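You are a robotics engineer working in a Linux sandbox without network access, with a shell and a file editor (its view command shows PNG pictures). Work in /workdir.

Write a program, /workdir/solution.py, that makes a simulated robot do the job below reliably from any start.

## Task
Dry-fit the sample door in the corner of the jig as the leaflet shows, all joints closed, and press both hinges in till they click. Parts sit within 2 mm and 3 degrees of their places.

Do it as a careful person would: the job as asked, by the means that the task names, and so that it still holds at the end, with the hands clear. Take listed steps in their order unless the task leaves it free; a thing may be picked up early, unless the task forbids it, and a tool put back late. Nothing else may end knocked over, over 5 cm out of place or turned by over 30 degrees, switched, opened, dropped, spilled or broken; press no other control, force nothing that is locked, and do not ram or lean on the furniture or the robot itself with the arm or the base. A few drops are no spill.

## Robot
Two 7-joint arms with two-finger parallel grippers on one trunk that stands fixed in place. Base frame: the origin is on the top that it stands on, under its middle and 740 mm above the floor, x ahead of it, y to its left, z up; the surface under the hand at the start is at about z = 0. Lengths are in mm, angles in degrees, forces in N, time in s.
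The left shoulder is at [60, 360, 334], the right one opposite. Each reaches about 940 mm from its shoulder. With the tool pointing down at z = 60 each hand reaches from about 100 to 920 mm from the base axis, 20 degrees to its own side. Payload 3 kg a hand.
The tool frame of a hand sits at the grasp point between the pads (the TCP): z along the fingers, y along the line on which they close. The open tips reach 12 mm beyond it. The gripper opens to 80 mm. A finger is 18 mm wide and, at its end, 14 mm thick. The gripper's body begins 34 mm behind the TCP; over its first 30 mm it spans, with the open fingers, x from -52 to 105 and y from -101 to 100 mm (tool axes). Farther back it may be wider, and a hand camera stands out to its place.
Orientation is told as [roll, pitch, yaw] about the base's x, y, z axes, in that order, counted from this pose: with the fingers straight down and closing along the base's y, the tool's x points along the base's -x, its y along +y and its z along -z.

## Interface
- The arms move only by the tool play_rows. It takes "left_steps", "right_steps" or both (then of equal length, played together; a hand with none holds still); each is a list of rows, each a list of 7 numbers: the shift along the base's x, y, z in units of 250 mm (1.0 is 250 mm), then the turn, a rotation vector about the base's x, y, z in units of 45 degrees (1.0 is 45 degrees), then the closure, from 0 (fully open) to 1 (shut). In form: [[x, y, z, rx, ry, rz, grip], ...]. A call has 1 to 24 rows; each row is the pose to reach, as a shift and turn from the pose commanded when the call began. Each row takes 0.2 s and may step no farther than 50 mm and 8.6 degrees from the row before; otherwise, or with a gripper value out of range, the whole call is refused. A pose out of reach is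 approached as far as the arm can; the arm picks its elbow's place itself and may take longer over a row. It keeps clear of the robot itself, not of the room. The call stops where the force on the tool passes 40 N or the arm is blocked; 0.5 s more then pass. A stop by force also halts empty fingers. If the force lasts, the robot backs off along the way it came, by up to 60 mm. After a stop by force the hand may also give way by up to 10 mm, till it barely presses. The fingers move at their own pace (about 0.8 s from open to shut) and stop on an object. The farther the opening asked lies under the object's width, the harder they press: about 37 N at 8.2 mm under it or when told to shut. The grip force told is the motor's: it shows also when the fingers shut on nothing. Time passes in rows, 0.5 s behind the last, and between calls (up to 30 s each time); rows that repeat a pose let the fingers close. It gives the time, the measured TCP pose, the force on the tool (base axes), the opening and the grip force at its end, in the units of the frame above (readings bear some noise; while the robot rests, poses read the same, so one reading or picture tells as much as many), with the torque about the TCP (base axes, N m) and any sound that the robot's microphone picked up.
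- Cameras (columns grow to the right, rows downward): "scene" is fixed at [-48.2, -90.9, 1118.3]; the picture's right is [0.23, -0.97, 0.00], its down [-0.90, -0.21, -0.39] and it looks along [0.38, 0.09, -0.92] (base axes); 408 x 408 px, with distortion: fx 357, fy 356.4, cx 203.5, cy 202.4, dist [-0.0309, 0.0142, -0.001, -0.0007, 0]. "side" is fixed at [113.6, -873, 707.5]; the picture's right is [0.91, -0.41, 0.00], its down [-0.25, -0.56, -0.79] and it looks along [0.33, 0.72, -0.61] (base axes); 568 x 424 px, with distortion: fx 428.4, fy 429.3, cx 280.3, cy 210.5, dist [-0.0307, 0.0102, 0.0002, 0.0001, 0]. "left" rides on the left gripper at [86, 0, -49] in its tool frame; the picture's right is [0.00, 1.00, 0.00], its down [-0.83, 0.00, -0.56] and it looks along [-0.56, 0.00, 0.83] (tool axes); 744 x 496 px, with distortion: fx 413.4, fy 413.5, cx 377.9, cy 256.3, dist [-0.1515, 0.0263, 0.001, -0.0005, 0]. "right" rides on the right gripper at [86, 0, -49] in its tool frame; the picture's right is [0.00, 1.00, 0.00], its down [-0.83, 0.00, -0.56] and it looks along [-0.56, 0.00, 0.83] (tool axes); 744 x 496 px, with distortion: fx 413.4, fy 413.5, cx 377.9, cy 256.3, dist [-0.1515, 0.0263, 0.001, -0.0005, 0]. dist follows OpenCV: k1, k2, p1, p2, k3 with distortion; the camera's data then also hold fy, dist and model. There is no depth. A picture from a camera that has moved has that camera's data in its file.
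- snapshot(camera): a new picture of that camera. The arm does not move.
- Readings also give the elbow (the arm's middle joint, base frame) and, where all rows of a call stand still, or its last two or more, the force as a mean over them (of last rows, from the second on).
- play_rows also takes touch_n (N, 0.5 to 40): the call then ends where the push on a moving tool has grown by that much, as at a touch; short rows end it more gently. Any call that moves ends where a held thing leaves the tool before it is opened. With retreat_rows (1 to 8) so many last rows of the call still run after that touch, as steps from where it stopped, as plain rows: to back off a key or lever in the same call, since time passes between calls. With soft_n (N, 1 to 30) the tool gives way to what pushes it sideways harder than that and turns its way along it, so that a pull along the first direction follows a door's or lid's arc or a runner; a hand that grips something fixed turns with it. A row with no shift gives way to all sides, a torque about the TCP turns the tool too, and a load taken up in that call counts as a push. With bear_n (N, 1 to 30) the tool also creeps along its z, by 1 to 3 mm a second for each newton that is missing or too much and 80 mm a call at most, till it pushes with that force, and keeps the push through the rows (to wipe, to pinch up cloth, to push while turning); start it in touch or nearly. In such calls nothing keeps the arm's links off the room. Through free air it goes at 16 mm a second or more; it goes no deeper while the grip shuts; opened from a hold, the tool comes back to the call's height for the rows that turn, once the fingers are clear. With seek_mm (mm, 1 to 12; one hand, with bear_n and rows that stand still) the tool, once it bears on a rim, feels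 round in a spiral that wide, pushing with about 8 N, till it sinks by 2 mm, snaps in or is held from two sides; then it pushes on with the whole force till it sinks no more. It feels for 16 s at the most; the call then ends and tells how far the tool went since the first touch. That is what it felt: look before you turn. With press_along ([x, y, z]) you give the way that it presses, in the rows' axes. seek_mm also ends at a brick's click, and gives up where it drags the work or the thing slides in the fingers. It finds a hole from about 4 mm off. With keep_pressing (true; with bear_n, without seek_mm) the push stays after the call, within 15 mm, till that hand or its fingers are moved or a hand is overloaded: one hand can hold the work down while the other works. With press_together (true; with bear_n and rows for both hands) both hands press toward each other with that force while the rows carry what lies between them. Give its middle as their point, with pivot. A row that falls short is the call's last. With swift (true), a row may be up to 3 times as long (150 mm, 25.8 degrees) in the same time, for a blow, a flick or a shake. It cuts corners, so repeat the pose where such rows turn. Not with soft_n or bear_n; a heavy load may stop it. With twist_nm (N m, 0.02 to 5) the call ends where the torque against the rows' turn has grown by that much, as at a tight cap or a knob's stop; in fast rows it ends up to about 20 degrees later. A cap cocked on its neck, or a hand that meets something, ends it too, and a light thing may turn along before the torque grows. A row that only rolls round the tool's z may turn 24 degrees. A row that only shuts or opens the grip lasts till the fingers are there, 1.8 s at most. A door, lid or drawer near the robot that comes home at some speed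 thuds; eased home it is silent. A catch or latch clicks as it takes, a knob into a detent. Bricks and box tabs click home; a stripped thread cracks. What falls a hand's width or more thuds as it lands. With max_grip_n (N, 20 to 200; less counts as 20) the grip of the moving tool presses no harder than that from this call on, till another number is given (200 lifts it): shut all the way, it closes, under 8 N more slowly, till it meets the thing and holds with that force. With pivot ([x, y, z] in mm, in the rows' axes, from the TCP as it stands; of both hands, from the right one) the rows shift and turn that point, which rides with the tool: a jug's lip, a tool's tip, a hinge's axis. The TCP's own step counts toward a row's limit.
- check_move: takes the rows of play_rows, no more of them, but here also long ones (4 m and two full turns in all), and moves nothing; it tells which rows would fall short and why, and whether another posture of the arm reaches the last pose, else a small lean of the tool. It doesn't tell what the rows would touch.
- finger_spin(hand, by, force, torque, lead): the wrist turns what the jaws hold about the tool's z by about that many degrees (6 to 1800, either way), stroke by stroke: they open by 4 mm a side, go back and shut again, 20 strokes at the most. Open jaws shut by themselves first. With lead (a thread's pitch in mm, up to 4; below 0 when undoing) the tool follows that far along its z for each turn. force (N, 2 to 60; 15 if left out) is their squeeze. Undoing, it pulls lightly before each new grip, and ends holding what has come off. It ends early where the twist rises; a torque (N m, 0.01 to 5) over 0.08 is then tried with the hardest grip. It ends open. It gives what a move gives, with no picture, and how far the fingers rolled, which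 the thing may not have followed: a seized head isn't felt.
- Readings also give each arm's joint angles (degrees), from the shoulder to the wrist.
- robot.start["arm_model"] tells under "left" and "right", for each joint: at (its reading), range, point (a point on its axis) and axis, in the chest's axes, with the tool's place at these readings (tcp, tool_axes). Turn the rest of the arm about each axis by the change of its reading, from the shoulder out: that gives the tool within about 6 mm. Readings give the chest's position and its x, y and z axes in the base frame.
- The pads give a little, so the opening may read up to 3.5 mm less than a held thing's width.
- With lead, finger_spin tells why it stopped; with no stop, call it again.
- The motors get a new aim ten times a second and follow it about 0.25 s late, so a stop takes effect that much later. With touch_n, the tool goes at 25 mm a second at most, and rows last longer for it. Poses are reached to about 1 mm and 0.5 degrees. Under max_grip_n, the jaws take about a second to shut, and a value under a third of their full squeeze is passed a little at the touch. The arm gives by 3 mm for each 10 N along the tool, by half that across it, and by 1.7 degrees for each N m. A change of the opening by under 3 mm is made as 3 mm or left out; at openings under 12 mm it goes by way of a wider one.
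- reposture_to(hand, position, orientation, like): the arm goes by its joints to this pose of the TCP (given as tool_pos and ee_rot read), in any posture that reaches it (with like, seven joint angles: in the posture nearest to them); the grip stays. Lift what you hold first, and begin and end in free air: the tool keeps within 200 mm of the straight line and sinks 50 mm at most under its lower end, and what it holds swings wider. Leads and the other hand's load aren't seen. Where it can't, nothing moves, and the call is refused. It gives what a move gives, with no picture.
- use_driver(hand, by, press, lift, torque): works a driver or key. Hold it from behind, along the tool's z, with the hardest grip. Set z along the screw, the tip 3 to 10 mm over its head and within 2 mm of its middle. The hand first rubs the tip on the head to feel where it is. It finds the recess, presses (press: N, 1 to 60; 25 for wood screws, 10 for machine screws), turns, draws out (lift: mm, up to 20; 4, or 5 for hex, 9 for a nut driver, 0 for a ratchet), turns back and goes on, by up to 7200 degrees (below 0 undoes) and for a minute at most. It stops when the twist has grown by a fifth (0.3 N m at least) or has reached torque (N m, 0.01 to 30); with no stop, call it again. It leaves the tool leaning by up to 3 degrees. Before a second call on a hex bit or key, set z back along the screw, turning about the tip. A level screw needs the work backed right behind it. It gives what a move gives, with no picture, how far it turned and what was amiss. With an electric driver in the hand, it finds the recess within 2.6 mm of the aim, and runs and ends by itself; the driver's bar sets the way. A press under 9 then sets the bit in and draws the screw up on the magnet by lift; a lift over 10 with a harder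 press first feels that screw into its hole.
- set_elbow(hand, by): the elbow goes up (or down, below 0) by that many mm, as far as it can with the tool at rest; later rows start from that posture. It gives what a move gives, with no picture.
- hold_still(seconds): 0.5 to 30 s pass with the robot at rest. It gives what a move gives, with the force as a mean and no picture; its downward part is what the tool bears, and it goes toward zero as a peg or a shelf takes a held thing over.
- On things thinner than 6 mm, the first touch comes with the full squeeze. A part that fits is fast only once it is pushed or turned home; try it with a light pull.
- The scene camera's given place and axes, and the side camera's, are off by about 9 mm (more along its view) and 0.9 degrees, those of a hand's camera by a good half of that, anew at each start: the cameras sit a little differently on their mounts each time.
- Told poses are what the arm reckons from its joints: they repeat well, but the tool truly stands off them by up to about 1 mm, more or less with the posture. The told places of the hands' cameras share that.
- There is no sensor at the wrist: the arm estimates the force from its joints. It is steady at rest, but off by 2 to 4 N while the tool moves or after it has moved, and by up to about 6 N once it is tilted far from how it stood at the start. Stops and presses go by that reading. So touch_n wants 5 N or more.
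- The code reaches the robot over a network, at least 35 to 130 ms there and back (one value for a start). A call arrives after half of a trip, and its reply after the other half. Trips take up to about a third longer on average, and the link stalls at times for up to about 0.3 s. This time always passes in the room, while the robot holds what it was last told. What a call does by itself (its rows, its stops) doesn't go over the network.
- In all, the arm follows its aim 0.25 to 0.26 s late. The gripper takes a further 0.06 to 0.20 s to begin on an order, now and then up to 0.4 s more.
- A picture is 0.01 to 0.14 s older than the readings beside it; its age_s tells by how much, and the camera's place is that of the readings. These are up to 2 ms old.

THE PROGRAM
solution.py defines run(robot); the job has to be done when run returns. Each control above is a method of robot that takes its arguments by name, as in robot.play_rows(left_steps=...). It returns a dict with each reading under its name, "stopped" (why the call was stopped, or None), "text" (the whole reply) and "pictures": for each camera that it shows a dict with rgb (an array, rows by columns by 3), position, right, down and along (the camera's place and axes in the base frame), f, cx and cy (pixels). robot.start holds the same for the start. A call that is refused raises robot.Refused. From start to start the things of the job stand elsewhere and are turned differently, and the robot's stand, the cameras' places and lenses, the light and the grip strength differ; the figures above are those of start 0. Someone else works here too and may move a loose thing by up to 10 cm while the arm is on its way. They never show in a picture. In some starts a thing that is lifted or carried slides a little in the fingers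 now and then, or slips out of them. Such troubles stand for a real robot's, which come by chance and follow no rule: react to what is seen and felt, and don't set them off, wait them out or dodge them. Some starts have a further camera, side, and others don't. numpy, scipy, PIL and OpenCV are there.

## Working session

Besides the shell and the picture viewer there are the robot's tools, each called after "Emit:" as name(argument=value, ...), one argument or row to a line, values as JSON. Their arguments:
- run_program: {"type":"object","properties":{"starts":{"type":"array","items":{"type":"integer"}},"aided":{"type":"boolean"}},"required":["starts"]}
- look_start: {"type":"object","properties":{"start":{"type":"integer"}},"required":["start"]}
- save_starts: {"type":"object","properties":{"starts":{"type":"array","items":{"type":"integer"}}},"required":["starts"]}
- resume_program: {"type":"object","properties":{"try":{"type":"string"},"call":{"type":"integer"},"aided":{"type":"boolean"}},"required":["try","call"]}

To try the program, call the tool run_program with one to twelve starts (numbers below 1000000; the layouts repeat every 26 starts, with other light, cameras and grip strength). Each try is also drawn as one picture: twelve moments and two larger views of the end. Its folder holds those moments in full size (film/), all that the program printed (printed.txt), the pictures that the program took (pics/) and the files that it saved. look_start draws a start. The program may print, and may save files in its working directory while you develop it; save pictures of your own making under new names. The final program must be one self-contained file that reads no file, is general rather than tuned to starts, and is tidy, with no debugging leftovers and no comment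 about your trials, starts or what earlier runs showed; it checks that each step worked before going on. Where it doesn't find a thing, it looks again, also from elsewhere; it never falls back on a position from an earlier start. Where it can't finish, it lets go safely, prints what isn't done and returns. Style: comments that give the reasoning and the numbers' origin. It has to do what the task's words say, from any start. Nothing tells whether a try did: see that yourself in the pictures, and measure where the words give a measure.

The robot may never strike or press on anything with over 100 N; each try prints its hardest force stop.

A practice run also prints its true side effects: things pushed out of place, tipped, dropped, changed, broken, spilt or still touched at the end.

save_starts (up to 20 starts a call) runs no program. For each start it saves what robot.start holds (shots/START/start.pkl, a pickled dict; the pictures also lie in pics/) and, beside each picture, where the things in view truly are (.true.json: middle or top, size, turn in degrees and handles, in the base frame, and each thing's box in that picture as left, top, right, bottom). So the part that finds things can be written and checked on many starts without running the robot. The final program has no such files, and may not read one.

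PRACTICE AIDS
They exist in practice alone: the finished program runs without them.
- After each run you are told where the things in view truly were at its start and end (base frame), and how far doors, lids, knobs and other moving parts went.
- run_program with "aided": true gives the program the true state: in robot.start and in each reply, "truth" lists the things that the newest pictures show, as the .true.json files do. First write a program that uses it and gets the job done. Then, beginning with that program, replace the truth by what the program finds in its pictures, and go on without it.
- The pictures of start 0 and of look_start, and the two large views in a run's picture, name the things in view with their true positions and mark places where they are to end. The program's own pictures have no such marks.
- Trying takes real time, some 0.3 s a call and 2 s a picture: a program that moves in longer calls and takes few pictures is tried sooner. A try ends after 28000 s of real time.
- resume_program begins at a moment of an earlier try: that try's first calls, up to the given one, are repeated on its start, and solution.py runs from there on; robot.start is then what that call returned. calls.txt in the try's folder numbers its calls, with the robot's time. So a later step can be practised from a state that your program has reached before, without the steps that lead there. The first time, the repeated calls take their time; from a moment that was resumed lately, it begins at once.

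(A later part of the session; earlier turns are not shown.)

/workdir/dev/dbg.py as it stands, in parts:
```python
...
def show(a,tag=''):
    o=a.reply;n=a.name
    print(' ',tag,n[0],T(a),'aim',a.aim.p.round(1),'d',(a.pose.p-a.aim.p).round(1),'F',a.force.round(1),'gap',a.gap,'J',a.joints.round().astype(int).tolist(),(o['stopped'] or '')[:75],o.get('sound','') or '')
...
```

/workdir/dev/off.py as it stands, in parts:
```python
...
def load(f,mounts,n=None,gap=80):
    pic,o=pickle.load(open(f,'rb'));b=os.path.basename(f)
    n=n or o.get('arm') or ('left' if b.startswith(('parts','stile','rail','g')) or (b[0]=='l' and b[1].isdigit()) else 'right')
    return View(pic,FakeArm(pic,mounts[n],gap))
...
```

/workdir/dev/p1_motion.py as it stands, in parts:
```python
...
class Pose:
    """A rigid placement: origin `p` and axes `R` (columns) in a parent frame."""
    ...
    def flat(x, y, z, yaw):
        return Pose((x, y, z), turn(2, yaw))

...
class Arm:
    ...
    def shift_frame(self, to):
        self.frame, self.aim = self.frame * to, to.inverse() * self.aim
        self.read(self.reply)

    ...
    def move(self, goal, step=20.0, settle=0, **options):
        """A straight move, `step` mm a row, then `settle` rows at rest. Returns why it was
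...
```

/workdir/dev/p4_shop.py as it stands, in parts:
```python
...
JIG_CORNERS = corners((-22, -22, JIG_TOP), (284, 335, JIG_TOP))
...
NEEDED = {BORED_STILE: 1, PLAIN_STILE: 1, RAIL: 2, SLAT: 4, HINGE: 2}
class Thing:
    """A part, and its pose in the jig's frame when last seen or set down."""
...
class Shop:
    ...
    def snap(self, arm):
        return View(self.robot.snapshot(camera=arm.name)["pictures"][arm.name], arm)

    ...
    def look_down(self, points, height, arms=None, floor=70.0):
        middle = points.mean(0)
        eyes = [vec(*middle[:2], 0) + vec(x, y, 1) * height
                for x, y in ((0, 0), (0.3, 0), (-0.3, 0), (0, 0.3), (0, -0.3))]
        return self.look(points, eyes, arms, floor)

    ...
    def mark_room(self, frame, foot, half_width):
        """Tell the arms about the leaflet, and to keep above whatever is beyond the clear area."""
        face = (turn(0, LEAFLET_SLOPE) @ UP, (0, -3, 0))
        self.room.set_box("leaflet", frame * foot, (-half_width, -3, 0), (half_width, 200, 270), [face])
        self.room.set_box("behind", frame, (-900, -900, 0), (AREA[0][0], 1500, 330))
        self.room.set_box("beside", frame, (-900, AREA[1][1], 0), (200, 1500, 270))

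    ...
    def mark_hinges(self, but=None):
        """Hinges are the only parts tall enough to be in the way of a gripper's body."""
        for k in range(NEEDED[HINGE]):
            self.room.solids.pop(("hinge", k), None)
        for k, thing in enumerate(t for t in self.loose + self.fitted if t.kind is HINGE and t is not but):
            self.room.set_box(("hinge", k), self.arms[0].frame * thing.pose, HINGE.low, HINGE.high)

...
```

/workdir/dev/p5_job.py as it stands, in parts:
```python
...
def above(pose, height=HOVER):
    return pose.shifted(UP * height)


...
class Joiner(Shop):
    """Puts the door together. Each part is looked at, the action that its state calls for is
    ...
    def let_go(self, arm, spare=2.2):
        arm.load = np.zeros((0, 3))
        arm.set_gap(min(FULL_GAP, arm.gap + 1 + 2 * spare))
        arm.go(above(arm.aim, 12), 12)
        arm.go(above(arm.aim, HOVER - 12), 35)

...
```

```bash
cd /workdir; cat dev/p5_job.py; cat dev/dbg.py dev/build.sh dev/off2.py dev/ed.py
```

```text
# ---------------------------------------------------------------------------------------------
# The job
# ---------------------------------------------------------------------------------------------

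HOVER = 75.0                # above a grip: the camera then sees a board's sides and one end
TOUCH = 9.0                 # N; safely over the 2 to 6 N by which the force reading drifts
ATTEMPTS = 14               # looks and actions allowed for one part


class Step:
    """One part of the leaflet's sequence. `place` is its pose in the finished door. It is laid
    down at the offset `way[0]` from there and slid along the further offsets. An offset below zero
    lies beyond a stop: the arm gives 1.5 mm for 10 N, so the joint is closed with about 10 N."""

    def __init__(self, kind, x, y, yaw, way):
        self.kind, self.way = kind, np.array(way, float)
        self.place = Pose.flat(x, y, PANEL_TOP if kind is SLAT else DOOR_TOP, yaw)

    def at(self, offset):
        return self.place.shifted((*offset, 0))

    def error(self, pose):
        """Offset (x, y, z) of a pose from the place, its turn and its tilt in degrees."""
        yaw = wrap(pose.yaw - self.place.yaw, 180 if self.kind is SLAT else 360)
        return pose.p - self.place.p, yaw, math.degrees(math.acos(min(1, pose.R[2, 2])))


# The door is 257 by 305 mm. The grooves are a millimetre deeper than the slats need, so the
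# slats and the second rail are set by measure and not against a stop.
STEPS = ([Step(BORED_STILE, 28.5, 152.5, 90, [(4.5, 14), (1, 4), (-1.5, -1.5)]),
          Step(RAIL, 128.5, 28.5, 180, [(23, 12), (14, -0.3), (-1.5, -1.2)])]
         + [Step(SLAT, 68 + 40 * k, 152.2, 90, [(gap, 20), (gap, 0)])
            for k, gap in enumerate((27, 17.5, 17.5, 17.5))]
         + [Step(RAIL, 128.5, 276.5, 0, [(23, 25), (13, 17), (0.4, 17), (0.4, 0), (-1.2, 0)]),
            Step(PLAIN_STILE, 228.5, 152.5, -90, [(29, 12), (16, -0.3), (-2, -1.2)])])


def above(pose, height=HOVER):
    return pose.shifted(UP * height)


def floor_under(hinge):
    return min(hinge(np.c_[body.outline, np.full(len(body.outline), z)])[:, 2].min()
               for body in HINGE_BODIES for z in (body.bottom, body.top))


def pinch(x, depth, yaw, pitch):
    """A grip across a board, in the board's frame, with the tips `depth` under its top face."""
    lowest = TIP * math.cos(math.radians(pitch)) + FINGER_WIDTH / 2 * abs(math.sin(math.radians(pitch)))
    return Pose((x, 0, lowest - depth), tool_axes(yaw, pitch))


class Joiner(Shop):
    """Puts the door together. Each part is looked at, the action that its state calls for is
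    done, and it is looked at again, until it lies in its place."""

    def __init__(self, robot):
        super().__init__(robot)
        self.whim = np.random.default_rng(0)
        self.setbacks = 0                   # on the present part; each makes grips vary more

    # -- gripping -----------------------------------------------------------------------------

    def finger_room(self, thing, tool, width):
        """How far each finger may open beyond `width` and still be as far off the neighbours."""
        others = [other for other in self.loose + self.fitted if other is not thing]
        for spare in (4, 3, 2.2, 1.6):
            points = tool([(x, side * (width / 2 + y), TIP) for side in (1, -1) for x in (-9, 0, 9)
                           for y in np.linspace(2, FINGER_THICK + 2 * spare, 4)])
            if all(body.distance(points).min() > 0 for body in others + JIG_BODIES):
                return spare
        return 1.5

    def grip_option(self, thing, grip, width, penalty, *later):
        """An option for `choose`: gripping a thing, and then bringing it to the poses `later`."""
        tool = thing.pose * grip
        spare = self.finger_room(thing, tool, width)
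        penalty += (4 - spare) ** 2 + self.whim.uniform(0, 2 * self.setbacks)
        return penalty, [[above(pose), pose] for pose in (tool, *(pose * grip for pose in later))], grip, width + 2 * spare

    def close_on(self, arm, tool, width, opening):
        """Come down to a grip with the jaws at `opening`, shut them and check the width held."""
        arm.closure = 1 - opening / FULL_GAP
        arm.go(above(tool, 22), settle=1)
        if arm.move(tool, 10, touch_n=TOUCH):
            raise Trouble("the fingers met something on their way down")
        arm.set_gap(0)
        if not width - 5 < arm.gap < width + 2:
            raise Trouble("the grip missed")

    def let_go(self, arm, spare=2.2):
        arm.load = np.zeros((0, 3))
        arm.set_gap(min(FULL_GAP, arm.gap + 1 + 2 * spare))
        arm.go(above(arm.aim, 12), 12)
        arm.go(above(arm.aim, HOVER - 12), 35)

    def pick(self, thing, options, width):
        """Pick a thing up by the best of some grips, after a last look from just above it.
        Returns the arm, the grip and the option's later poses."""
        arm, (_, (poses, *later), grip, opening, *turned) = self.choose(options)
        self.use(arm)
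        arm.travel(poses)
        arm.set_gap(FULL_GAP)
        if not self.measure(thing, [self.snap(arm)], slack=np.inf):
            raise Trouble(f"the {thing.kind.name} is not where it was")
        self.close_on(arm, thing.pose * grip, width, opening)
        grip = turned[0] if turned else grip
        arm.load = grip.inverse()(thing.kind.outline)
        self.held = thing, grip
        arm.go(above(arm.aim, 55), 12)
        return arm, grip, later[0]

    def set_down(self, arm, tool, press=0.5):
        """Lower what is held till it lies; `tool` is where the hand should then be."""
        arm.go(above(tool, 20), 12)
        if not arm.move(above(tool, 3), 4, touch_n=TOUCH):
            arm.move(above(tool, -press), 1.5, touch_n=TOUCH)
        if arm.pose.p[2] > tool.p[2] + 3:
            raise Trouble("something is in the way where a part is to be set down")

    def recover(self, arm):
        """After a setback: put down what is still held, right where it is, and rise clear."""
        if len(arm.load):
            thing, grip = self.held
            thing.pose = arm.pose * grip.inverse()
            if arm.gap > 5:
                drop = arm.pose(arm.load)[:, 2].min()
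                arm.move(above(arm.aim, -drop), 10, touch_n=TOUCH)
                thing.pose = arm.pose * grip.inverse()
            arm.load = np.zeros((0, 3))
        if arm.closure > 0.99 and arm.gap > 2:
            arm.set_gap(min(FULL_GAP, arm.gap + 6))
        arm.move(above(arm.aim, max(5, 110 - arm.aim.p[2])), 20)

    # -- boards -------------------------------------------------------------------------------

    def lay(self, thing, step):
        """Carry a board to the jig. The frame's parts are held by their top 8 mm, so that the
        fingers clear fence and battens. A slat goes on into the rail's groove before it is let
        go, since the last one would tip off the battens' ends."""
        kind, start = thing.kind, step.at(step.way[0])
        options = []
        for x, yaw, pitch in itertools.product((0, -15, 15, -30, 30, -45, 45), (0, 180), (0, 12, -10, 24)):
            # Near a slat's middle the fingers go down between the battens, elsewhere they may not.
            depth = 8 if kind is not SLAT else 9 if abs(x) <= 15 else 5
            penalty = abs(pitch) / 5 + (x / 25) ** 2 + 3 * (depth < 8)
            for flip in (0, 180) if kind is SLAT else (0,):
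                options.append(self.grip_option(thing, pinch(x, depth, yaw, pitch), kind.width, penalty,
                                                start * Pose.flat(0, 0, 0, flip)))
        arm, grip, (over, _) = self.pick(thing, options, kind.width)
        arm.travel([above(over, 40 - HOVER), above(over, -HOVER)])
        self.check_grip(arm, thing, grip)
        put = min((start * Pose.flat(0, 0, 0, flip) * grip for flip in (0, 180)),
                  key=lambda pose: np.abs(pose.R - arm.aim.R).sum())
        self.set_down(arm, put)
        if kind is SLAT:
            arm.move(arm.aim.shifted((*(step.way[1] - step.way[0]), 0)), 3, touch_n=TOUCH)
        thing.pose = arm.pose * grip.inverse()
        thing.pose = Pose.flat(*thing.pose.p[:2], start.p[2], thing.pose.yaw)
        self.let_go(arm)

    def check_grip(self, arm, thing, grip, view=None):
        """The grip as it now is: a thing may slide and swivel between the pads. In the hand's
        shadow it may be darker than what lies under it, so edges of either sense count."""
        view = view or self.snap(arm)
        fit = Fit(thing.kind.shape, arm.pose * grip.inverse(), [view], (5, 1, 5, 0.5, 3, 0.5),
                  reaches=(16, 10, 6, 4, 3), axes=arm.pose.R, kind=ANY)
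        print("   inhand", P(fit.pose.inverse() * arm.pose), "was", P(grip))
        return fit.pose.inverse() * arm.pose if fit.share > 0.5 else grip

    def slide(self, thing, step, trim):
        """Slide a part of the frame home, held by its top 4.6 mm: the fingers pass over the slats."""
        offset = step.error(thing.pose)[0][:2]
        options = [self.grip_option(thing, pinch(x, 4.6, yaw, pitch), thing.kind.width,
                                    abs(pitch) / 3 + (x / 15) ** 2, step.place)
                   for x, yaw, pitch in itertools.product((0, -20, 20), (0, 180), (0, 12))]
        arm, (_, (poses, _), grip, opening) = self.choose(options)
        self.use(arm)
        arm.travel(poses)
        self.close_on(arm, thing.pose * grip, thing.kind.width, opening)
        for stop in step.way[1:-1]:
            if (offset > stop + 1).any():
                offset = np.minimum(offset, stop)
                arm.move(step.at(offset + trim) * grip, 4, touch_n=25)
        arm.move(step.at(step.way[-1] + trim) * grip, 3, settle=2, touch_n=25)
        thing.pose = step.at(np.maximum(0, (arm.pose * grip.inverse()).p - step.place.p)[:2])
        self.let_go(arm)

    def push(self, thing, step, axis, trim):
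        """Push a slat toward the back fence (axis 0) or the side fence (axis 1) with the fingers'
        edges. Along its side they are spread, which squares it."""
        offset, yaw, _ = step.error(thing.pose)
        back = np.eye(3)[axis]
        half = (SLAT.width, SLAT.length)[axis] / 2 + FINGER_WIDTH / 2
        end = step.place.p + back * (half + trim[axis]) + (1 - back) * (offset[0] * axis, 0, 0)
        end[2] = BATTEN_TOP - 1.5 + TIP
        run = back * (offset[axis] + 6 + 0.8 * abs(yaw))
        options = []
        for heading in (180 + 90 * axis, 90 * axis):
            tool = Pose(end, tool_axes(heading))
            options.append((float(heading < 180), [[above(tool.shifted(run)), tool.shifted(run), tool]]))
        arm, (_, ((over, start, tool),)) = self.choose(options)
        self.use(arm)
        arm.travel([over, start, tool])
        arm.closure = 1 - (50, 0)[axis] / FULL_GAP
        arm.go(above(start, 22), settle=2)
        if arm.move(start, 10, touch_n=TOUCH):
            raise Trouble("the fingers met something on their way down")
        arm.move(tool, 3, settle=1, touch_n=15)
        offset[axis] = max(0, (arm.pose.p - end) @ back)
        thing.pose = step.at(offset[:2])
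        arm.go(arm.aim.shifted(back * 4))
        arm.go(above(arm.aim), 35)

    def fit_board(self, thing, step):
        trim, aimed = np.zeros(2), np.zeros(2, bool)
        for attempt in range(ATTEMPTS):
            try:
                self.observe(thing)
                offset, yaw, tilt = step.error(thing.pose)
                print(T(self.busy), step.kind.name, "offset", offset.round(2).tolist(), "yaw %.2f tilt %.1f" % (yaw, tilt), trim)
                off = (offset[:2] > 0.7) | (offset[:2] < (-2 if step.kind is SLAT else -0.7))
                if not off.any() and abs(yaw) < 0.7 and abs(offset[2]) < 1.5:
                    return
                # What is left after a slide or push is the arm's own error; the next one allows for it.
                trim -= np.where(aimed & (np.abs(offset[:2]) < 2.5), offset[:2], 0) * 0.7
                aimed[:] = False
                if not ((offset[:2] > -3).all() and (offset[:2] < step.way[0] + 12).all()
                        and abs(offset[2]) < 2.5 and abs(yaw) < 8):
                    self.lay(thing, step)
                elif step.kind is SLAT:
                    axis = int(offset[1] > (3 if off[0] else 0.7))
                    self.push(thing, step, axis, trim)
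                    aimed[axis] = True
                else:
                    self.slide(thing, step, trim)
                    aimed[:] = True
            except Trouble:
                self.setbacks += 1
                self.recover(self.busy)
        raise Trouble(f"the {step.kind.name} could not be fitted")

    # -- hinges -------------------------------------------------------------------------------

    def hinge_grip(self, hinge, along, heading, pitch, lowest):
        """A grip on a lying hinge's arm, `along` mm from the flange, in the hinge's frame. The
        heading counts from the way the arm points; the TCP stays `lowest` above the floor."""
        point = hinge((0, ARM_MIDDLE, along))
        point[2] = max(point[2], floor_under(hinge) + lowest)
        way = math.degrees(math.atan2(hinge.R[1, 2], hinge.R[0, 2]))
        return hinge.inverse() * Pose(point, tool_axes(way + heading, pitch))

    def tilted_grip(self, hinge):
        """The hand leans over the arm's tip by 47 degrees: its body then just clears the floor."""
        return self.hinge_grip(hinge, 57, 0, 47, 18)

    def stage(self, thing):
        """Bring a hinge from wherever it lies to the middle of the door's panel. There is room
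        there for the leaning hand, which there may not be beside the leaflet."""
        hinge, options = thing.pose, []
        for way in (90, -90):
            spin = way - math.degrees(math.atan2(hinge.R[1, 2], hinge.R[0, 2]))
            place = Pose((128, 152 - way * 0.6, hinge.p[2] - floor_under(hinge) + PANEL_TOP), turn(2, spin) @ hinge.R)
            tilted = place * self.tilted_grip(place)
            later = min(arm.cost([above(tilted), tilted]) for arm in self.arms)
            for heading, askew, pitch in itertools.product((0, 180), (0, -18, 18, -36, 36), (0, 20, -10, 35)):
                # Jaws that come askew turn the hinge to themselves as they shut.
                grip = self.hinge_grip(hinge, 42, heading, pitch, 15 + abs(pitch) / 12)
                tool = hinge * grip
                tool = Pose(tool.p, turn(2, askew) @ tool.R)
                penalty = later + abs(askew) / 6 + abs(pitch) / 10 + self.whim.uniform(0, 2 * self.setbacks)
                penalty += 2 * (4 - self.finger_room(thing, tool, 36))
                options.append((penalty, [[above(tool), tool], [above(place * grip), place * grip]],
                                hinge.inverse() * tool, 44, grip))
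        arm, grip, (over, put) = self.pick(thing, options, ARM_WIDTH)
        arm.travel([above(put, 45), put], 55)
        self.check_grip(arm, thing, grip)
        self.set_down(arm, put, 1.5)
        thing.pose = put * grip.inverse()
        self.let_go(arm, 12)

    def stand_up(self, thing):
        """Turn a staged hinge upright and stand it on a rail. The hand ends leaning the other
        way by 60 degrees, camera down, so the camera has to hang beyond the door's edge."""
        grip = self.tilted_grip(thing.pose)
        side = np.sign(thing.pose.R[2, 1])
        options = []
        for x, (y, yaw), askew in itertools.product((150, 110), ((280, 0), (25, 180)), (0, -25, 25)):
            stand = Pose.flat(x, y, DOOR_TOP + CUP_DEPTH, yaw + askew + 90 - 90 * side)
            options.append(self.grip_option(thing, grip, 36, abs(askew) / 12 + (y < 100), stand))
        arm, grip, (over, put) = self.pick(thing, options, ARM_WIDTH)
        stand = put * grip.inverse()
        arm.travel([above(put, 35), put], 55)
        self.check_grip(arm, thing, grip)
        self.set_down(arm, put, 1)
        thing.pose = stand
        self.let_go(arm, 14)

    def press_in(self, thing, seat):
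        """Take an upright hinge from above, line it up with its bores as the camera sees both,
        and press it home."""
        options = [self.grip_option(thing, Pose((0, ARM_MIDDLE, 57), tool_axes(90, pitch)), 36, abs(pitch) / 2, seat)
                   for pitch in (0, -10, 10, 20)]
        arm, grip, (over, put) = self.pick(thing, options, ARM_WIDTH)
        arm.travel([above(put, 50), put], 55)
        arm.go(above(put, 26), 12)
        view = self.snap(arm)
        grip = self.check_grip(arm, thing, grip, view)
        held = arm.pose * grip.inverse()
        bores = Fit(BORES, seat, [view], (3, 3, 0, 0, 0, 1), [(held, body) for body in HINGE_BODIES])
        put = bores.pose * grip
        arm.go(above(put, CUP_DEPTH + 2.5), 6, settle=1)
        for _ in range(2):
            arm.go(arm.aim.shifted((put.p - arm.pose.p) * (1, 1, 0)), settle=1)
        print("before", arm.pose.p - put.p)
        arm.play([np.zeros(6)] * 6, bear_n=30, seek_mm=3, press_along=[0, 0, -1])
        print("after", arm.pose.p - put.p, arm.reply["text"][-700:], arm.reply.get("sound"))
        arm.aim = arm.pose
        thing.pose = seat
        self.let_go(arm, 8)

    def fit_hinge(self, thing, seat):
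        self.mark_hinges(but=thing)
        for attempt in range(ATTEMPTS):
            try:
                self.observe(thing)
                hinge = thing.pose
                print(T(self.busy), "hinge", P(hinge), "seat", P(seat))
                if np.linalg.norm(hinge.p - seat.p) < 1.5:
                    return
                if hinge.R[2, 2] > 0.9:
                    self.press_in(thing, seat)
                elif abs(hinge.R[1, 2]) > 0.85 and np.abs(hinge((0, 0, 55))[:2] - (128, 152)).max() < 25:
                    self.stand_up(thing)
                else:
                    self.stage(thing)
            except Trouble:
                self.setbacks += 1
                self.recover(self.busy)
        raise Trouble("a hinge could not be pressed in")

    def next_loose(self, kind):
        for height in (380, 300, None):
            things = [thing for thing in self.loose if thing.kind is kind]
            if things:
                self.setbacks = 0
                return min(things, key=lambda thing: thing.pose.p[0])
            if height:
                self.survey(height)
        raise Trouble(f"no {kind.name} is to be seen")

    def build(self):
        self.get_ready()
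        for step in STEPS:
            thing = self.next_loose(step.kind)
            self.fit_board(thing, step)
            self.loose.remove(thing)
            self.fitted.append(thing)
        for seat in SEATS:
            thing = self.next_loose(HINGE)
            self.fit_hinge(thing, STEPS[0].place * seat)
            self.loose.remove(thing)
            self.fitted.append(thing)

import pickle, time
np.set_printoptions(suppress=True,precision=1,linewidth=170)
CNT=[0]
def T(a): return 't%.0f'%a.reply['time']
def P(p): return '%s y%.1f t%.1f'%(p.p.round(1),p.yaw,math.degrees(math.acos(min(1,p.R[2,2]))))
def show(a,tag=''):
    o=a.reply;n=a.name
    print(' ',tag,n[0],T(a),'aim',a.aim.p.round(1),'d',(a.pose.p-a.aim.p).round(1),'F',a.force.round(1),'gap',a.gap,'J',a.joints.round().astype(int).tolist(),(o['stopped'] or '')[:75],o.get('sound','') or '')
def wrapm(cls,name,after):
    old=getattr(cls,name)
    def new(self,*a,**k):
        r=old(self,*a,**k);after(self,r,*a,**k);return r
    setattr(cls,name,new)
def _snap(self,arm):
    pic=self.robot.snapshot(camera=arm.name)['pictures'][arm.name];v=View(pic,arm);CNT[0]+=1;v.n=CNT[0]
    pickle.dump(dict(pic=pic,name=arm.name,frame=(arm.frame.p,arm.frame.R),mount=arm.mount.copy(),pose=(arm.pose.p,arm.pose.R),gap=arm.gap,
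      things=[(t.kind.name,t.pose.p,t.pose.R,t in self.fitted) for t in self.loose+self.fitted]),open('v%03d.pkl'%v.n,'wb'))
    return v
Shop.snap=_snap
def _fit(self,r,shape,pose,views,*a,**k):
    import sys
    who=sys._getframe(2).f_code.co_name
    if who in('sightings',) or who=='calibrate' and len(views)<7 or who in('anchor','measure') and self.share>.95 and self.worst>.8 and self.slack<1.5: return
    print('  fit',who,[getattr(v,'n',0) for v in views],P(self.pose),'moved',(self.pose.p-pose.p).round(1),'s%.2f w%.2f k%.2f'%(self.share,self.worst,self.slack),views[0].mount.round(2).tolist() if k.get('mount') is not None else '')
wrapm(Fit,'__init__',_fit)
_T=Trouble.__init__
def _tr(self,*a):
    _T(self,*a);print('  TROUBLE',*a)
Trouble.__init__=_tr
def _mv(self,r,goal,*a,**k):
    if r or np.abs(self.force).max()>7: show(self,'move')
    if r and 'as much as was asked' not in r: print('   TEXT',r,'|',' / '.join(l for l in self.reply['text'].split('\n') if not l.startswith(('left_','right_','chest','time'))))
wrapm(Arm,'move',_mv)
wrapm(Arm,'set_gap',lambda self,r,gap,**k:show(self,'gap%g'%gap) if gap==0 and self.gap>1 or self.reply.get('sound') else None)
wrapm(Shop,'survey',lambda self,r,*a:[print(' found',t.kind.name,P(t.pose)) for t in self.loose])
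wrapm(Shop,'find_groove',lambda self,r,t:print(' groove',t.kind.name,P(t.pose)))
#!/bin/bash
# usage: build.sh [extra files...]
cd /workdir/dev; cat p[0-9]_*.py "$@" > ../solution.py; python3 -m py_compile ../solution.py && wc -l ../solution.py
exec(open('/workdir/dev/off.py').read())
KINDS={k.name:k for k in (BORED_STILE,PLAIN_STILE,RAIL,SLAT,HINGE)}
class A: pass
def lv(run,n):
    d=pickle.load(open(glob.glob(f'/workdir/runs/{run:03d}_*')[0]+'/v%03d.pkl'%n,'rb'));a=A();a.frame=Pose(*d['frame']);a.mount=d['mount'];a.pose=Pose(*d['pose']);a.gap=d['gap'];a.name=d['name']
    v=View(d['pic'],a);v.things=[(KINDS[k],Pose(p,R),f) for k,p,R,f in d['things']];v.n=n;v.raw=d['pic']['rgb'];return v
def lab(im,t): return cv2.putText(im,str(t),(5,22),0,.7,(0,0,255),2)
def sheet(run,ns,cols=3,f=.7,over=True):
    vs=[lv(run,n) for n in ns];tile([lab(draw(v,[(k.shape,p) for k,p,_ in v.things] if over else [],f),v.n) for v in vs],cols)
if __name__=='__main__' and len(sys.argv)>2:
    ns=[int(x) for x in sys.argv[2].split(',')];sheet(int(sys.argv[1]),ns,1 if len(ns)==1 else 2 if len(ns)<=4 else 3,float(sys.argv[3]) if len(sys.argv)>3 else (1 if len(ns)<=4 else .7),len(sys.argv)<5)
path=None
def edit(p):
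    global s,path
    if path: open(path,'w').write(s)
    path=p and '/workdir/dev/'+p
    if p: s=open(path).read()
def rep(a,b):
    global s
    assert s.count(a)==1,(a,s.count(a));s=s.replace(a,b)
def between(a,b,new):
    global s
    i=s.index(a);j=s.index(b,i) if b else len(s);s=s[:i]+new+s[j:]
```

```bash
cd /workdir; sed -n 288,375p dev/p1_motion.py; sed -n 1,45p dev/p2_vision.py; cat dev/off.py
```

```text
                pairs = list(itertools.product(np.argsort(out)[:12], np.argsort(back)[:12]))
                middle = self.leg_costs(*(vias[list(k)] for k in zip(*pairs)), floor)
                options = [(out[i] + m + back[j], [vias[i], vias[j]])
                           for (i, j), m in zip(pairs, middle)]
            for cost, stops in sorted(options, key=lambda option: option[0])[:5]:
                chain = np.array([start, *stops, goal])
                if cost < best and np.isfinite(self.leg_costs(chain[:-1], chain[1:], floor, 40)).all():
                    best, way = cost, stops + [goal]
            if np.isfinite(best):
                return way
        return None

    def travel(self, poses, floor=45.0):
        """Go to the first of `poses`, in a posture that suits the others too. The joint path is
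        sent in short pieces, so that the robot has no room to choose a way of its own."""
        outline = np.vstack([self.load, [(0, 50, TIP), (0, -50, TIP)]])
        shunned = []
        for tries in range(6):
            _, goals = self.choices(poses)
            goals = [g for g in goals if all(np.abs(g - bad).max() > 20 for bad in shunned)]
            if not goals:
                break
            lowest = min(floor, self.pose(outline)[:, 2].min() - 3, poses[0](outline)[:, 2].min() - 3)
            way = self.route(goals[0], lowest, tries)
            try:
                for stop in way or ():
                    start = self.joints
                    pieces = max(1, math.ceil(np.abs(stop - start).max() / 45))
                    for k in range(1, pieces + 1):
                        self.reposture(start + (stop - start) * k / pieces)
                if way:
                    return
            except self.robot.Refused:
                if tries % 2 == 0:
                    continue
            shunned.append(goals[0])
        raise Trouble(f"the {self.name} arm finds no way to {poses[0].p.round()}")

    def reposture(self, joints):
        pose = self.tool_at(joints)
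        angles = Rotation.from_matrix(pose.R @ TOOL_DOWN).as_euler("xyz", degrees=True)
        reply = self.robot.reposture_to(hand=self.name, position=pose.p.tolist(),
                                        orientation=angles.tolist(), like=joints.tolist())
        self.read(reply)
        self.aim = self.pose if reply["stopped"] else self.frame.inverse() * pose
        if reply["stopped"]:
            raise Trouble(f"the {self.name} arm was stopped: {reply['stopped']}")

    # -- short moves --------------------------------------------------------------------------

    def play(self, rows, **options):
        rows = [(np.reshape(row, (2, 3)) @ self.frame.R.T).ravel().tolist() + [self.closure] for row in rows]
        self.read(self.robot.play_rows(**{self.name + "_steps": rows}, **options))
        return self.reply["stopped"]

    def move(self, goal, step=20.0, settle=0, **options):
        """A straight move, `step` mm a row, then `settle` rows at rest. Returns why it was
        stopped, or None."""
        while True:
            shift = goal.p - self.aim.p
            twist = Rotation.from_matrix(goal.R @ self.aim.R.T).as_rotvec(degrees=True)
            total = max(1, math.ceil(max(np.linalg.norm(shift) / step, np.linalg.norm(twist) / 6)))
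            count = min(total, 24 - settle)
            rows = [np.r_[shift / 250, twist / 45] * k / total for k in range(1, count + 1)]
            stopped = self.play(rows + [rows[-1]] * (settle if count == total else 0), **options)
            share = count / total
            if stopped:                     # the commanded pose is then as far on as the tool got
                share = (self.pose.p - self.aim.p) @ shift / max(shift @ shift, 1e-6)
            part = Rotation.from_rotvec(twist * np.clip(share, 0, 1), degrees=True).as_matrix()
            self.aim = Pose(self.aim.p + shift * share, part @ self.aim.R)
            if not stopped and "short" in self.reply["text"]:
                stopped = "out of reach"
            if stopped and "row's line" not in stopped:
                self.aim = self.pose
            if stopped or count == total:
                return stopped

    def go(self, goal, step=20.0, **options):
        """A straight move through what should be free air."""
        stopped = self.move(goal, step, **options)
        if stopped:
            raise Trouble(f"the {self.name} hand was stopped near {self.pose.p.round()}: {stopped}")

    def set_gap(self, gap, **options):
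        self.closure = float(np.clip(1 - gap / FULL_GAP, 0, 1))
        if self.play([np.zeros(6)] * 2, **options):
            self.aim = self.pose


# ---------------------------------------------------------------------------------------------
# Seeing: known shapes are matched to the edges in the pictures
# ---------------------------------------------------------------------------------------------

CAMERA_AT = vec(86, 0, -49)                 # the hand camera's nominal place in tool axes
CAMERA_AXES = turn(1, -34.2) @ turn(2, 90)  # and its right, down and line of sight
BLUE, RED, ANY = 0, 1, 2                    # what an edge shows in: paint, bare wood, metal


def corners(low, high):
    return np.array(list(itertools.product(*zip(low, high))), float)


class View:
    """One picture. `mount` is the camera's true seat relative to its told one (mm, degrees, in
    camera axes); all pictures of a camera share that array, so calibrating corrects them all."""

    def __init__(self, picture, arm=None):
        u, _, vt = np.linalg.svd(np.c_[picture["right"], picture["down"], picture["along"]])
        self.told, self.mount, self.arm = Pose(picture["position"], u @ vt), np.zeros(6), arm
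        if arm:
            self.told, self.mount = arm.frame.inverse() * self.told, arm.mount
        self.focal = vec(picture["f"], picture.get("fy", picture["f"]))
        self.centre = vec(picture["cx"], picture["cy"])
        self.dist = np.array(picture.get("dist", np.zeros(5)), float)
        self.rgb = cv2.GaussianBlur(np.asarray(picture["rgb"], np.float32), (0, 0), 0.7)
        self.clear = np.zeros(self.rgb.shape[:2], np.uint8)
        self.clear[6:-6, 6:-6] = 1
        for side in (-1, 1) if arm else ():
            # The fingers stand in a hand camera's picture; they flare out towards their roots.
            inner = arm.gap / 2 - 3
            box = np.vstack([corners((-12, inner, -8), (12, inner + 21, TIP + 3)),
                             corners((-12, inner, -28), (12, inner + 31, -20))]) * (1, side, 1)
            hull = cv2.convexHull(self.project(arm.pose(box)).round().astype(np.int32))
            cv2.fillConvexPoly(self.clear, hull, 0)

    @property
    def camera(self):
        seat = Rotation.from_rotvec(self.mount[3:], degrees=True).as_matrix()
        return self.told * Pose(self.mount[:3], seat)

    def project(self, points):
        camera = self.camera
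        local = (points - camera.p) @ camera.R
import sys,pickle,glob,json,os,time
exec(''.join(open(n).read() for n in sorted(glob.glob('/workdir/dev/p[0-9]_*.py'))))
np.set_printoptions(suppress=True,precision=2,linewidth=160)
class FakeArm:
    def __init__(s,pic,mount,gap=80):
        s.frame=Pose.flat(0,0,0,0);s.mount=mount
        u,_,vt=np.linalg.svd(np.c_[pic['right'],pic['down'],pic['along']])
        cam=Pose(pic['position'],u@vt);seat=Pose(CAMERA_AT,np.c_[(0,1,0),(-.827,0,-.562),(-.562,0,.827)])
        s.pose=cam*seat.inverse();s.gap=gap
def load(f,mounts,n=None,gap=80):
    pic,o=pickle.load(open(f,'rb'));b=os.path.basename(f)
    n=n or o.get('arm') or ('left' if b.startswith(('parts','stile','rail','g')) or (b[0]=='l' and b[1].isdigit()) else 'right')
    return View(pic,FakeArm(pic,mounts[n],gap))
def draw(v,items,f=2,crop=None,covers=()):
    im=cv2.resize(np.clip(255*(v.rgb/255)**.8,0,255).astype(np.uint8),None,fx=f,fy=f,interpolation=cv2.INTER_CUBIC);allp=[]
    for shape,pose in items:
        k=shape.samples(pose,v,covers);px=v.project(pose(shape.points[k]));allp+=list(px)
        for x,y in px: cv2.circle(im,(int((x+.5)*f),int((y+.5)*f)),1,(0,255,0),-1)
    if crop:
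        c=(np.mean(allp,0)*f).astype(int) if allp else (0,0);im=np.pad(im,((crop,crop),(crop,crop),(0,0)))[c[1]:c[1]+2*crop,c[0]:c[0]+2*crop]
    return np.ascontiguousarray(im[::-1,::-1,::-1])
def tile(ims,cols,out='/tmp/l.png'):
    ims=list(ims)+[ims[0]*0]*(-len(ims)%cols);cv2.imwrite(out,np.vstack([np.hstack(ims[i:i+cols]) for i in range(0,len(ims),cols)]))
```

```bash
cd /workdir; ls runs/011_start0 runs/011_start0/film | head -60 | tr '\n' ' '; echo; grep -n -i -E 'seek|bear' runs/011_start0/calls.txt | cut -c1-400; grep -n -A3 -B3 'before' runs/011_start0/printed.txt | head -20; python3 dev/off2.py 11 71,72,73,74 1 x
```

```text
runs/011_start0: calls.txt film film.png pics printed.txt solution.py v001.pkl v002.pkl v003.pkl v004.pkl v005.pkl v006.pkl v007.pkl v008.pkl v009.pkl v010.pkl v011.pkl v012.pkl v013.pkl v014.pkl v015.pkl v016.pkl v017.pkl v018.pkl v019.pkl v020.pkl v021.pkl v022.pkl v023.pkl v024.pkl v025.pkl v026.pkl v027.pkl v028.pkl v029.pkl v030.pkl v031.pkl v032.pkl v033.pkl v034.pkl v035.pkl v036.pkl v037.pkl v038.pkl v039.pkl v040.pkl v041.pkl v042.pkl v043.pkl v044.pkl v045.pkl v046.pkl v047.pkl v048.pkl v049.pkl v050.pkl v051.pkl v052.pkl v053.pkl 
113-  fit check_grip [72] [23.5 62.2 58.8] y90.1 t1.1 moved [ 1.  -0.5  1.7] s0.81 w0.50 k0.73 
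114-   inhand [ 0.1 11.8 55.5] y-90.3 t179.0 was [ 0.  11.7 57. ] y-90.0 t180.0
115-  fit press_in [72] [22.4 62.  31. ] y90.0 t0.0 moved [-0.1 -0.5  0. ] s1.00 w1.00 k0.22 
116:before [ 0.1 -0.7 14. ]
117-after [6.9 3.2 2.6] 6]
118-left_finger_gap: 61.3
119-left_gripper_force: 0.1
--
147-  fit check_grip [77] [23.7 61.8 56.4] y89.6 t0.5 moved [ 1.7 -0.5 -0.6] s0.21 w0.11 k1.72 
148-   inhand [ 0.1 12.9 57.7] y-89.9 t179.3 was [ 0.  11.7 57. ] y-90.0 t180.0
149-  fit press_in [77] [25.  66.4 31. ] y89.1 t0.0 moved [2.5 3.9 0. ] s0.52 w0.08 k0.33 
150:before [ 0.6  0.3 13.7]
151-after [-2.3  0.9  5.1] ow: [-64.9, 327.0, 634.0]
152-right_tool_pos: [489.8, 41.7, 93.1]
153-right_ee_rot: [-0.2, 1.6, -0.7]
```

View /tmp/l.png

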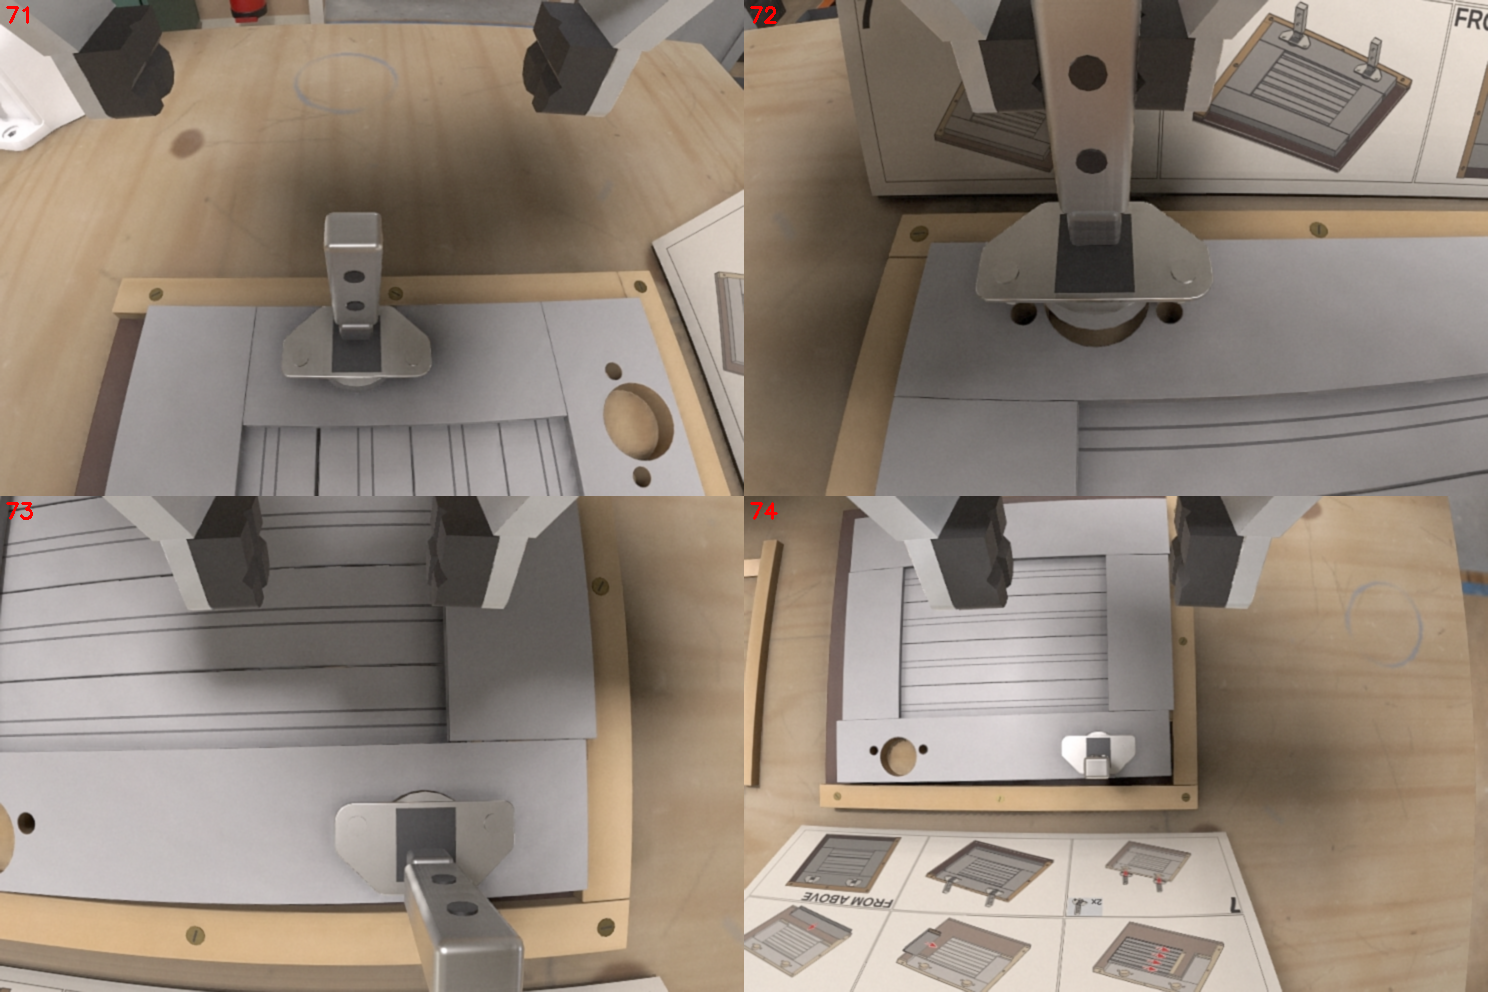

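```bash
cd /workdir; wc -l runs/011_start0/calls.txt; awk '{print}' runs/011_start0/calls.txt | cut -c1-160 | grep -n -E '' | sed -n '1,5p'; grep -E ' (6[7-9][0-9]|70[0-9])\.[0-9]' runs/011_start0/calls.txt | cut -c1-200; sed -n 117,140p runs/011_start0/printed.txt
```

```text
657 runs/011_start0/calls.txt
1:1 1.4 s play_rows
2:2 3.0 s play_rows
3:3 5.0 s reposture_to
4:4 6.5 s reposture_to
5:5 6.6 s snapshot
467 671.2 s play_rows
468 671.4 s snapshot
469 672.8 s play_rows
470 674.4 s play_rows
471 675.8 s play_rows
472 677.4 s play_rows
473 679.1 s reposture_to
474 680.9 s reposture_to
475 681.9 s play_rows
476 682.0 s snapshot
477 683.5 s play_rows
478 684.5 s play_rows
479 685.5 s play_rows
480 696.6 s play_rows
481 698.2 s play_rows
482 699.1 s play_rows
483 700.1 s play_rows
484 701.8 s reposture_to
485 703.4 s reposture_to
486 705.0 s reposture_to
487 705.1 s snapshot
488 707.0 s reposture_to
489 707.2 s snapshot
after [6.9 3.2 2.6] 6]
left_finger_gap: 61.3
left_gripper_force: 0.1
left_joint angles: [-24.0, -37.2, -14.4, 142.4, -9.1, 74.1, 6.9]
left_elbow: [-64.9, 327.0, 634.0]
right_tool_pos: [483.3, 43.9, 89.1]
right_ee_rot: [-0.3, -1.3, 0.2]
right_ft_force: [4.8, -3.2, 8.4]
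right_mean force: [0.47, -2.2, 7.8]
right_moment: [0.04, 0.13, 0.13]
right_finger_gap: 18.1
right_gripper_force: 37.1
right_joint angles: [45.9, 27.6, -2.0, 120.1, -0.3, 31.5, 44.2]
right_elbow: [215.0, -203.9, 576.1]
right joints allow a turn about the tool's z of: [110.0, -290.0]
the right tool went since the first touch: [-7.7, -3.8, -0.1]
chest position: [-0.2, -0.1, 333.9]
chest axes: [[1.0, 0.0, 0.0001], [0.0, 1.0, 0.0], [-0.0001, 0.0, 1.0]] None
  fit anchor [73] [0. 0. 0.] y0.0 t0.0 moved [0. 0. 0.] s0.00 w0.00 k63.25 
  fit measure [73] [22.8 64.7 31. ] y91.8 t0.0 moved [0.3 2.2 0. ] s0.41 w0.40 k0.53 
  fit measure [73] [20.7 64.1 27.1] y92.2 t4.0 moved [-2.1 -0.6 -3.9] s0.49 w0.50 k2.46 
  fit anchor [75] [0. 0. 0.] y0.0 t0.0 moved [0. 0. 0.] s0.00 w0.00 k63.25 
  fit measure [75] [29.9 67.  23.5] y84.2 t0.0 moved [0. 0. 0.] s0.00 w0.00 k63.25 
  fit measure [75] [29.9 67.  23.5] y84.2 t0.0 moved [0. 0. 0.] s0.00 w0.00 k63.25 
```

```bash
cd /workdir; cat > dev/mkres.py <<'EOF'
import sys,pickle,glob,numpy as np
run,n=int(sys.argv[1]),int(sys.argv[2])
d0=glob.glob(f'/workdir/runs/{run:03d}_*')[0]
arms={}
for f in sorted(glob.glob(d0+'/v*.pkl')):
    if int(f[-7:-4])>n: break
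    d=pickle.load(open(f,'rb'));arms[d['name']]=(d['frame'][0].tolist(),d['frame'][1].tolist(),d['mount'].tolist())
am=pickle.load(open(glob.glob('/workdir/shots/0/start.pkl')[0],'rb'))['arm_model']
am={k:{'range':np.array(am[k]['range']).tolist()} for k in ('left','right')}
print('STATE=',dict(arms=arms,busy=d['name'],am=am,things=[(k,p.tolist(),R.tolist(),f) for k,p,R,f in d['things']]))
print('''
def restore(robot):
    robot.start=dict(robot.start);robot.start.setdefault('arm_model',STATE['am'])
    if 'left_ee_rot' not in robot.start: robot.start.update(robot.hold_still(seconds=0.5))
    j=Joiner(robot);K={k.name:k for k in NEEDED}
    for a in list(j.arms):
        if a.name in STATE['arms']:
            p,R,m=STATE['arms'][a.name];a.shift_frame(Pose(p,R));a.mount[:]=m
            if a.name==STATE['busy']: j.busy=a
            if a.reply[a.name+'_gripper_force']>10: a.closure=1.0
    for k,p,R,f in STATE['things']:
        t=Thing(K[k],Pose(p,R));t.groove_known|=f;(j.fitted if f else j.loose).append(t)
    j.mark_room(j.arms[0].frame,Pose.flat(-44,157,0,90),240);j.mark_hinges()
    return j
''')
EOF
python3 dev/mkres.py 11 72 > /tmp/state.py
cat > /tmp/m2.py <<'EOF'
def run(robot):
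    j=restore(robot);arm=j.busy
    show(arm,'start')
    z0=arm.aim
    for dz in (6,10,12,13,14,15,16,17,18,19,20,21,22):
        r=arm.move(above(z0,-dz),2,settle=2);show(arm,'dz%d'%dz);print('     ',arm.reply.get('right_mean force'),[k for k in arm.reply if not k.startswith(('left','right','chest'))],[l for l in arm.reply['text'].split('\n') if not l.startswith(('left','right','chest','time'))])
        if r or arm.force[2]>33: break
    j.snap(arm)
    arm.move(above(arm.pose,0),2,settle=2);show(arm,'relax')
    j.let_go(arm,8)
    j.snap(arm)
    j.look_down(JIG_CORNERS,340)
EOF
dev/build.sh dbg.py /tmp/state.py /tmp/m2.py
```

```text
1508 ../solution.py
```

Emit:
resume_program(
  try="011_start0",
  call=479,
)

```text
start 0: the program ran to its end; ended at 709 s after 21 calls; force stops 0; side effects: none; picture: runs/012_start0/film.png
truly, at the start (base frame, mm): bored stile middle [335.0, 184.0, 10.0], turned -1.0 degrees; door rail middle [240.0, 395.0, 10.0], turned -6.0 degrees; door rail middle [460.0, 382.0, 10.0], turned 0.0 degrees; plain stile middle [380.0, 303.0, 10.0], turned 0.0 degrees; beaded slat middle [265.0, -380.0, 15.0], turned -92.0 degrees; beaded slat middle [335.0, -385.0, 15.0], turned -93.0 degrees; beaded slat middle [405.0, -386.0, 15.0], turned -92.0 degrees; beaded slat middle [475.0, -391.0, 15.0], turned -93.0 degrees; cup hinge middle [623.0, -334.0, 9.0], turned -67.0 degrees; cup hinge middle [601.0, -446.0, 9.0], turned 142.0 degrees; leaflet middle [642.0, -49.0, 133.0], turned -90.0 degrees; slat rest middle [370.0, -384.0, 6.0], turned -93.0 degrees; toe kick clip middle [495.0, -621.0, 14.0], turned -96.0 degrees; leg mount middle [387.0, -622.0, 28.0], turned 0.0 degrees; toe kick clip middle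 [496.0, -702.0, 14.0], turned -82.0 degrees; leg mount middle [387.0, -702.0, 28.0], turned 0.0 degrees
truly, at the end (base frame, mm): bored stile middle [473.0, -43.0, 22.0], turned -90.0 degrees; door rail middle [372.0, -167.0, 22.0], turned -180.0 degrees; door rail middle [372.0, 81.0, 22.0], turned 0.0 degrees; plain stile middle [272.0, -43.0, 22.0], turned 90.0 degrees; beaded slat middle [313.0, -42.0, 21.0], turned 90.0 degrees; beaded slat middle [354.0, -43.0, 21.0], turned 90.0 degrees; beaded slat middle [394.0, -43.0, 21.0], turned -90.0 degrees; beaded slat middle [434.0, -43.0, 21.0], turned 90.0 degrees; cup hinge middle [479.0, 47.0, 61.0], turned -90.0 degrees; cup hinge middle [601.0, -446.0, 9.0], turned 142.0 degrees; leaflet middle [642.0, -49.0, 133.0], turned -90.0 degrees; slat rest middle [370.0, -384.0, 6.0], turned -93.0 degrees
truly, parts that move: palm sander switch turns from 0 (shut) to 50 (open) degrees: -0 at the start, -0 to -0 on the way, -0 at the end; moisture meter power button slides from 0 (shut) to 3 (open) mm: -0 at the start, -0 to -0 on the way, -0 at the end; sander pad turns from 0 (shut) to 360 (open) degrees: -0 at the start, -0 to -0 on the way, -0 at the end
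 [-1.1  0.1  3.9] F [-0.4  1.9  8.6] gap 18.1 J [46, 29, -2, 118, 0, 33, 44]  
  dz15 r t694 aim [11.  61.3 85.5] d [-1.1  0.1  3.9] F [-0.4  1.9  8.6] gap 18.1 J [46, 29, -2, 118, 0, 33, 44]  
      [0.45, -1.88, 8.58] ['stopped', 'text', 'time', 'pictures'] []
  move r t695 aim [11.  61.3 84.5] d [-1.   0.2  4.8] F [-1.6  1.8 10.3] gap 18.1 J [46, 29, -2, 118, 0, 33, 44]  
  dz16 r t695 aim [11.  61.3 84.5] d [-1.   0.2  4.8] F [-1.6  1.8 10.3] gap 18.1 J [46, 29, -2, 118, 0, 33, 44]  
      [1.64, -1.67, 10.29] ['stopped', 'text', 'time', 'pictures'] []
  move r t696 aim [11.  61.3 83.5] d [-1.3  0.2  5.6] F [-0.5  2.7 12.7] gap 18.1 J [46, 29, -2, 118, 0, 33, 44]  
  dz17 r t696 aim [11.  61.3 83.5] d [-1.3  0.2  5.6] F [-0.5  2.7 12.7] gap 18.1 J [46, 29, -2, 118, 0, 33, 44]  
      [0.41, -2.76, 12.49] ['stopped', 'text', 'time', 'pictures'] []
  move r t697 aim [11.  61.3 82.5] d [-1.4  0.2  6.5] F [-0.5  3.  14.4] gap 18.1 J [46, 29, -2, 118, 0, 33, 44]  
  dz18 r t697 aim [11.  61.3 82.5] d [-1.4  0.2  6.5] F [-0.5  3.  14.4] gap 18.1 J [46, 29, -2, 118, 0, 33, 44]  
      [0.47, -2.9, 14.32] ['stopped', 'text', 'time', 'pictures'] []
  move r t698 aim [11.  61.3 81.5] d [-1.5  0.1  7.5] F [-0.   3.5 16.4] gap 18.1 J [46, 29, -2, 118, 0, 33, 44]  
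  dz19 r t698 aim [11.  61.3 81.5] d [-1.5  0.1  7.5] F [-0.   3.5 16.4] gap 18.1 J [46, 29, -2, 118, 0, 33, 44]  
      [-0.2, -3.53, 16.38] ['stopped', 'text', 'time', 'pictures'] []
  move r t700 aim [11.  61.3 80.5] d [-1.7 -0.   8.4] F [ 0.9  4.2 18.5] gap 18.1 J [46, 29, -2, 118, 0, 33, 44]  
  dz20 r t700 aim [11.  61.3 80.5] d [-1.7 -0.   8.4] F [ 0.9  4.2 18.5] gap 18.1 J [46, 29, -2, 118, 0, 33, 44]  
      [-0.96, -4.28, 18.54] ['stopped', 'text', 'time', 'pictures'] []
  move r t701 aim [11.  61.3 79.5] d [-1.6  0.8  8.3] F [ 1.3  6.7 19.4] gap 18.1 J [46, 29, -2, 118, 0, 33, 44]  
  dz21 r t701 aim [11.  61.3 79.5] d [-1.6  0.8  8.3] F [ 1.3  6.7 19.4] gap 18.1 J [46, 29, -2, 118, 0, 33, 44]  
      [-1.61, -6.76, 19.51] ['stopped', 'text', 'time', 'heard', 'pictures'] ['heard: snap']
  move r t702 aim [11.  61.3 78.5] d [-1.7  0.8  9.2] F [ 2.2  7.9 21.7] gap 18.1 J [46, 29, -2, 118, 0, 33, 44]  
  dz22 r t702 aim [11.  61.3 78.5] d [-1.7  0.8  9.2] F [ 2.2  7.9 21.7] gap 18.1 J [46, 29, -2, 118, 0, 33, 44]  
      [-2.24, -7.98, 21.77] ['stopped', 'text', 'time', 'pictures'] []
  relax r t704 aim [ 9.3 62.1 87.7] d [0.2 0.  0.1] F [-1.   0.4  2. ] gap 18.1 J [46, 29, -2, 118, 0, 33, 44]
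```

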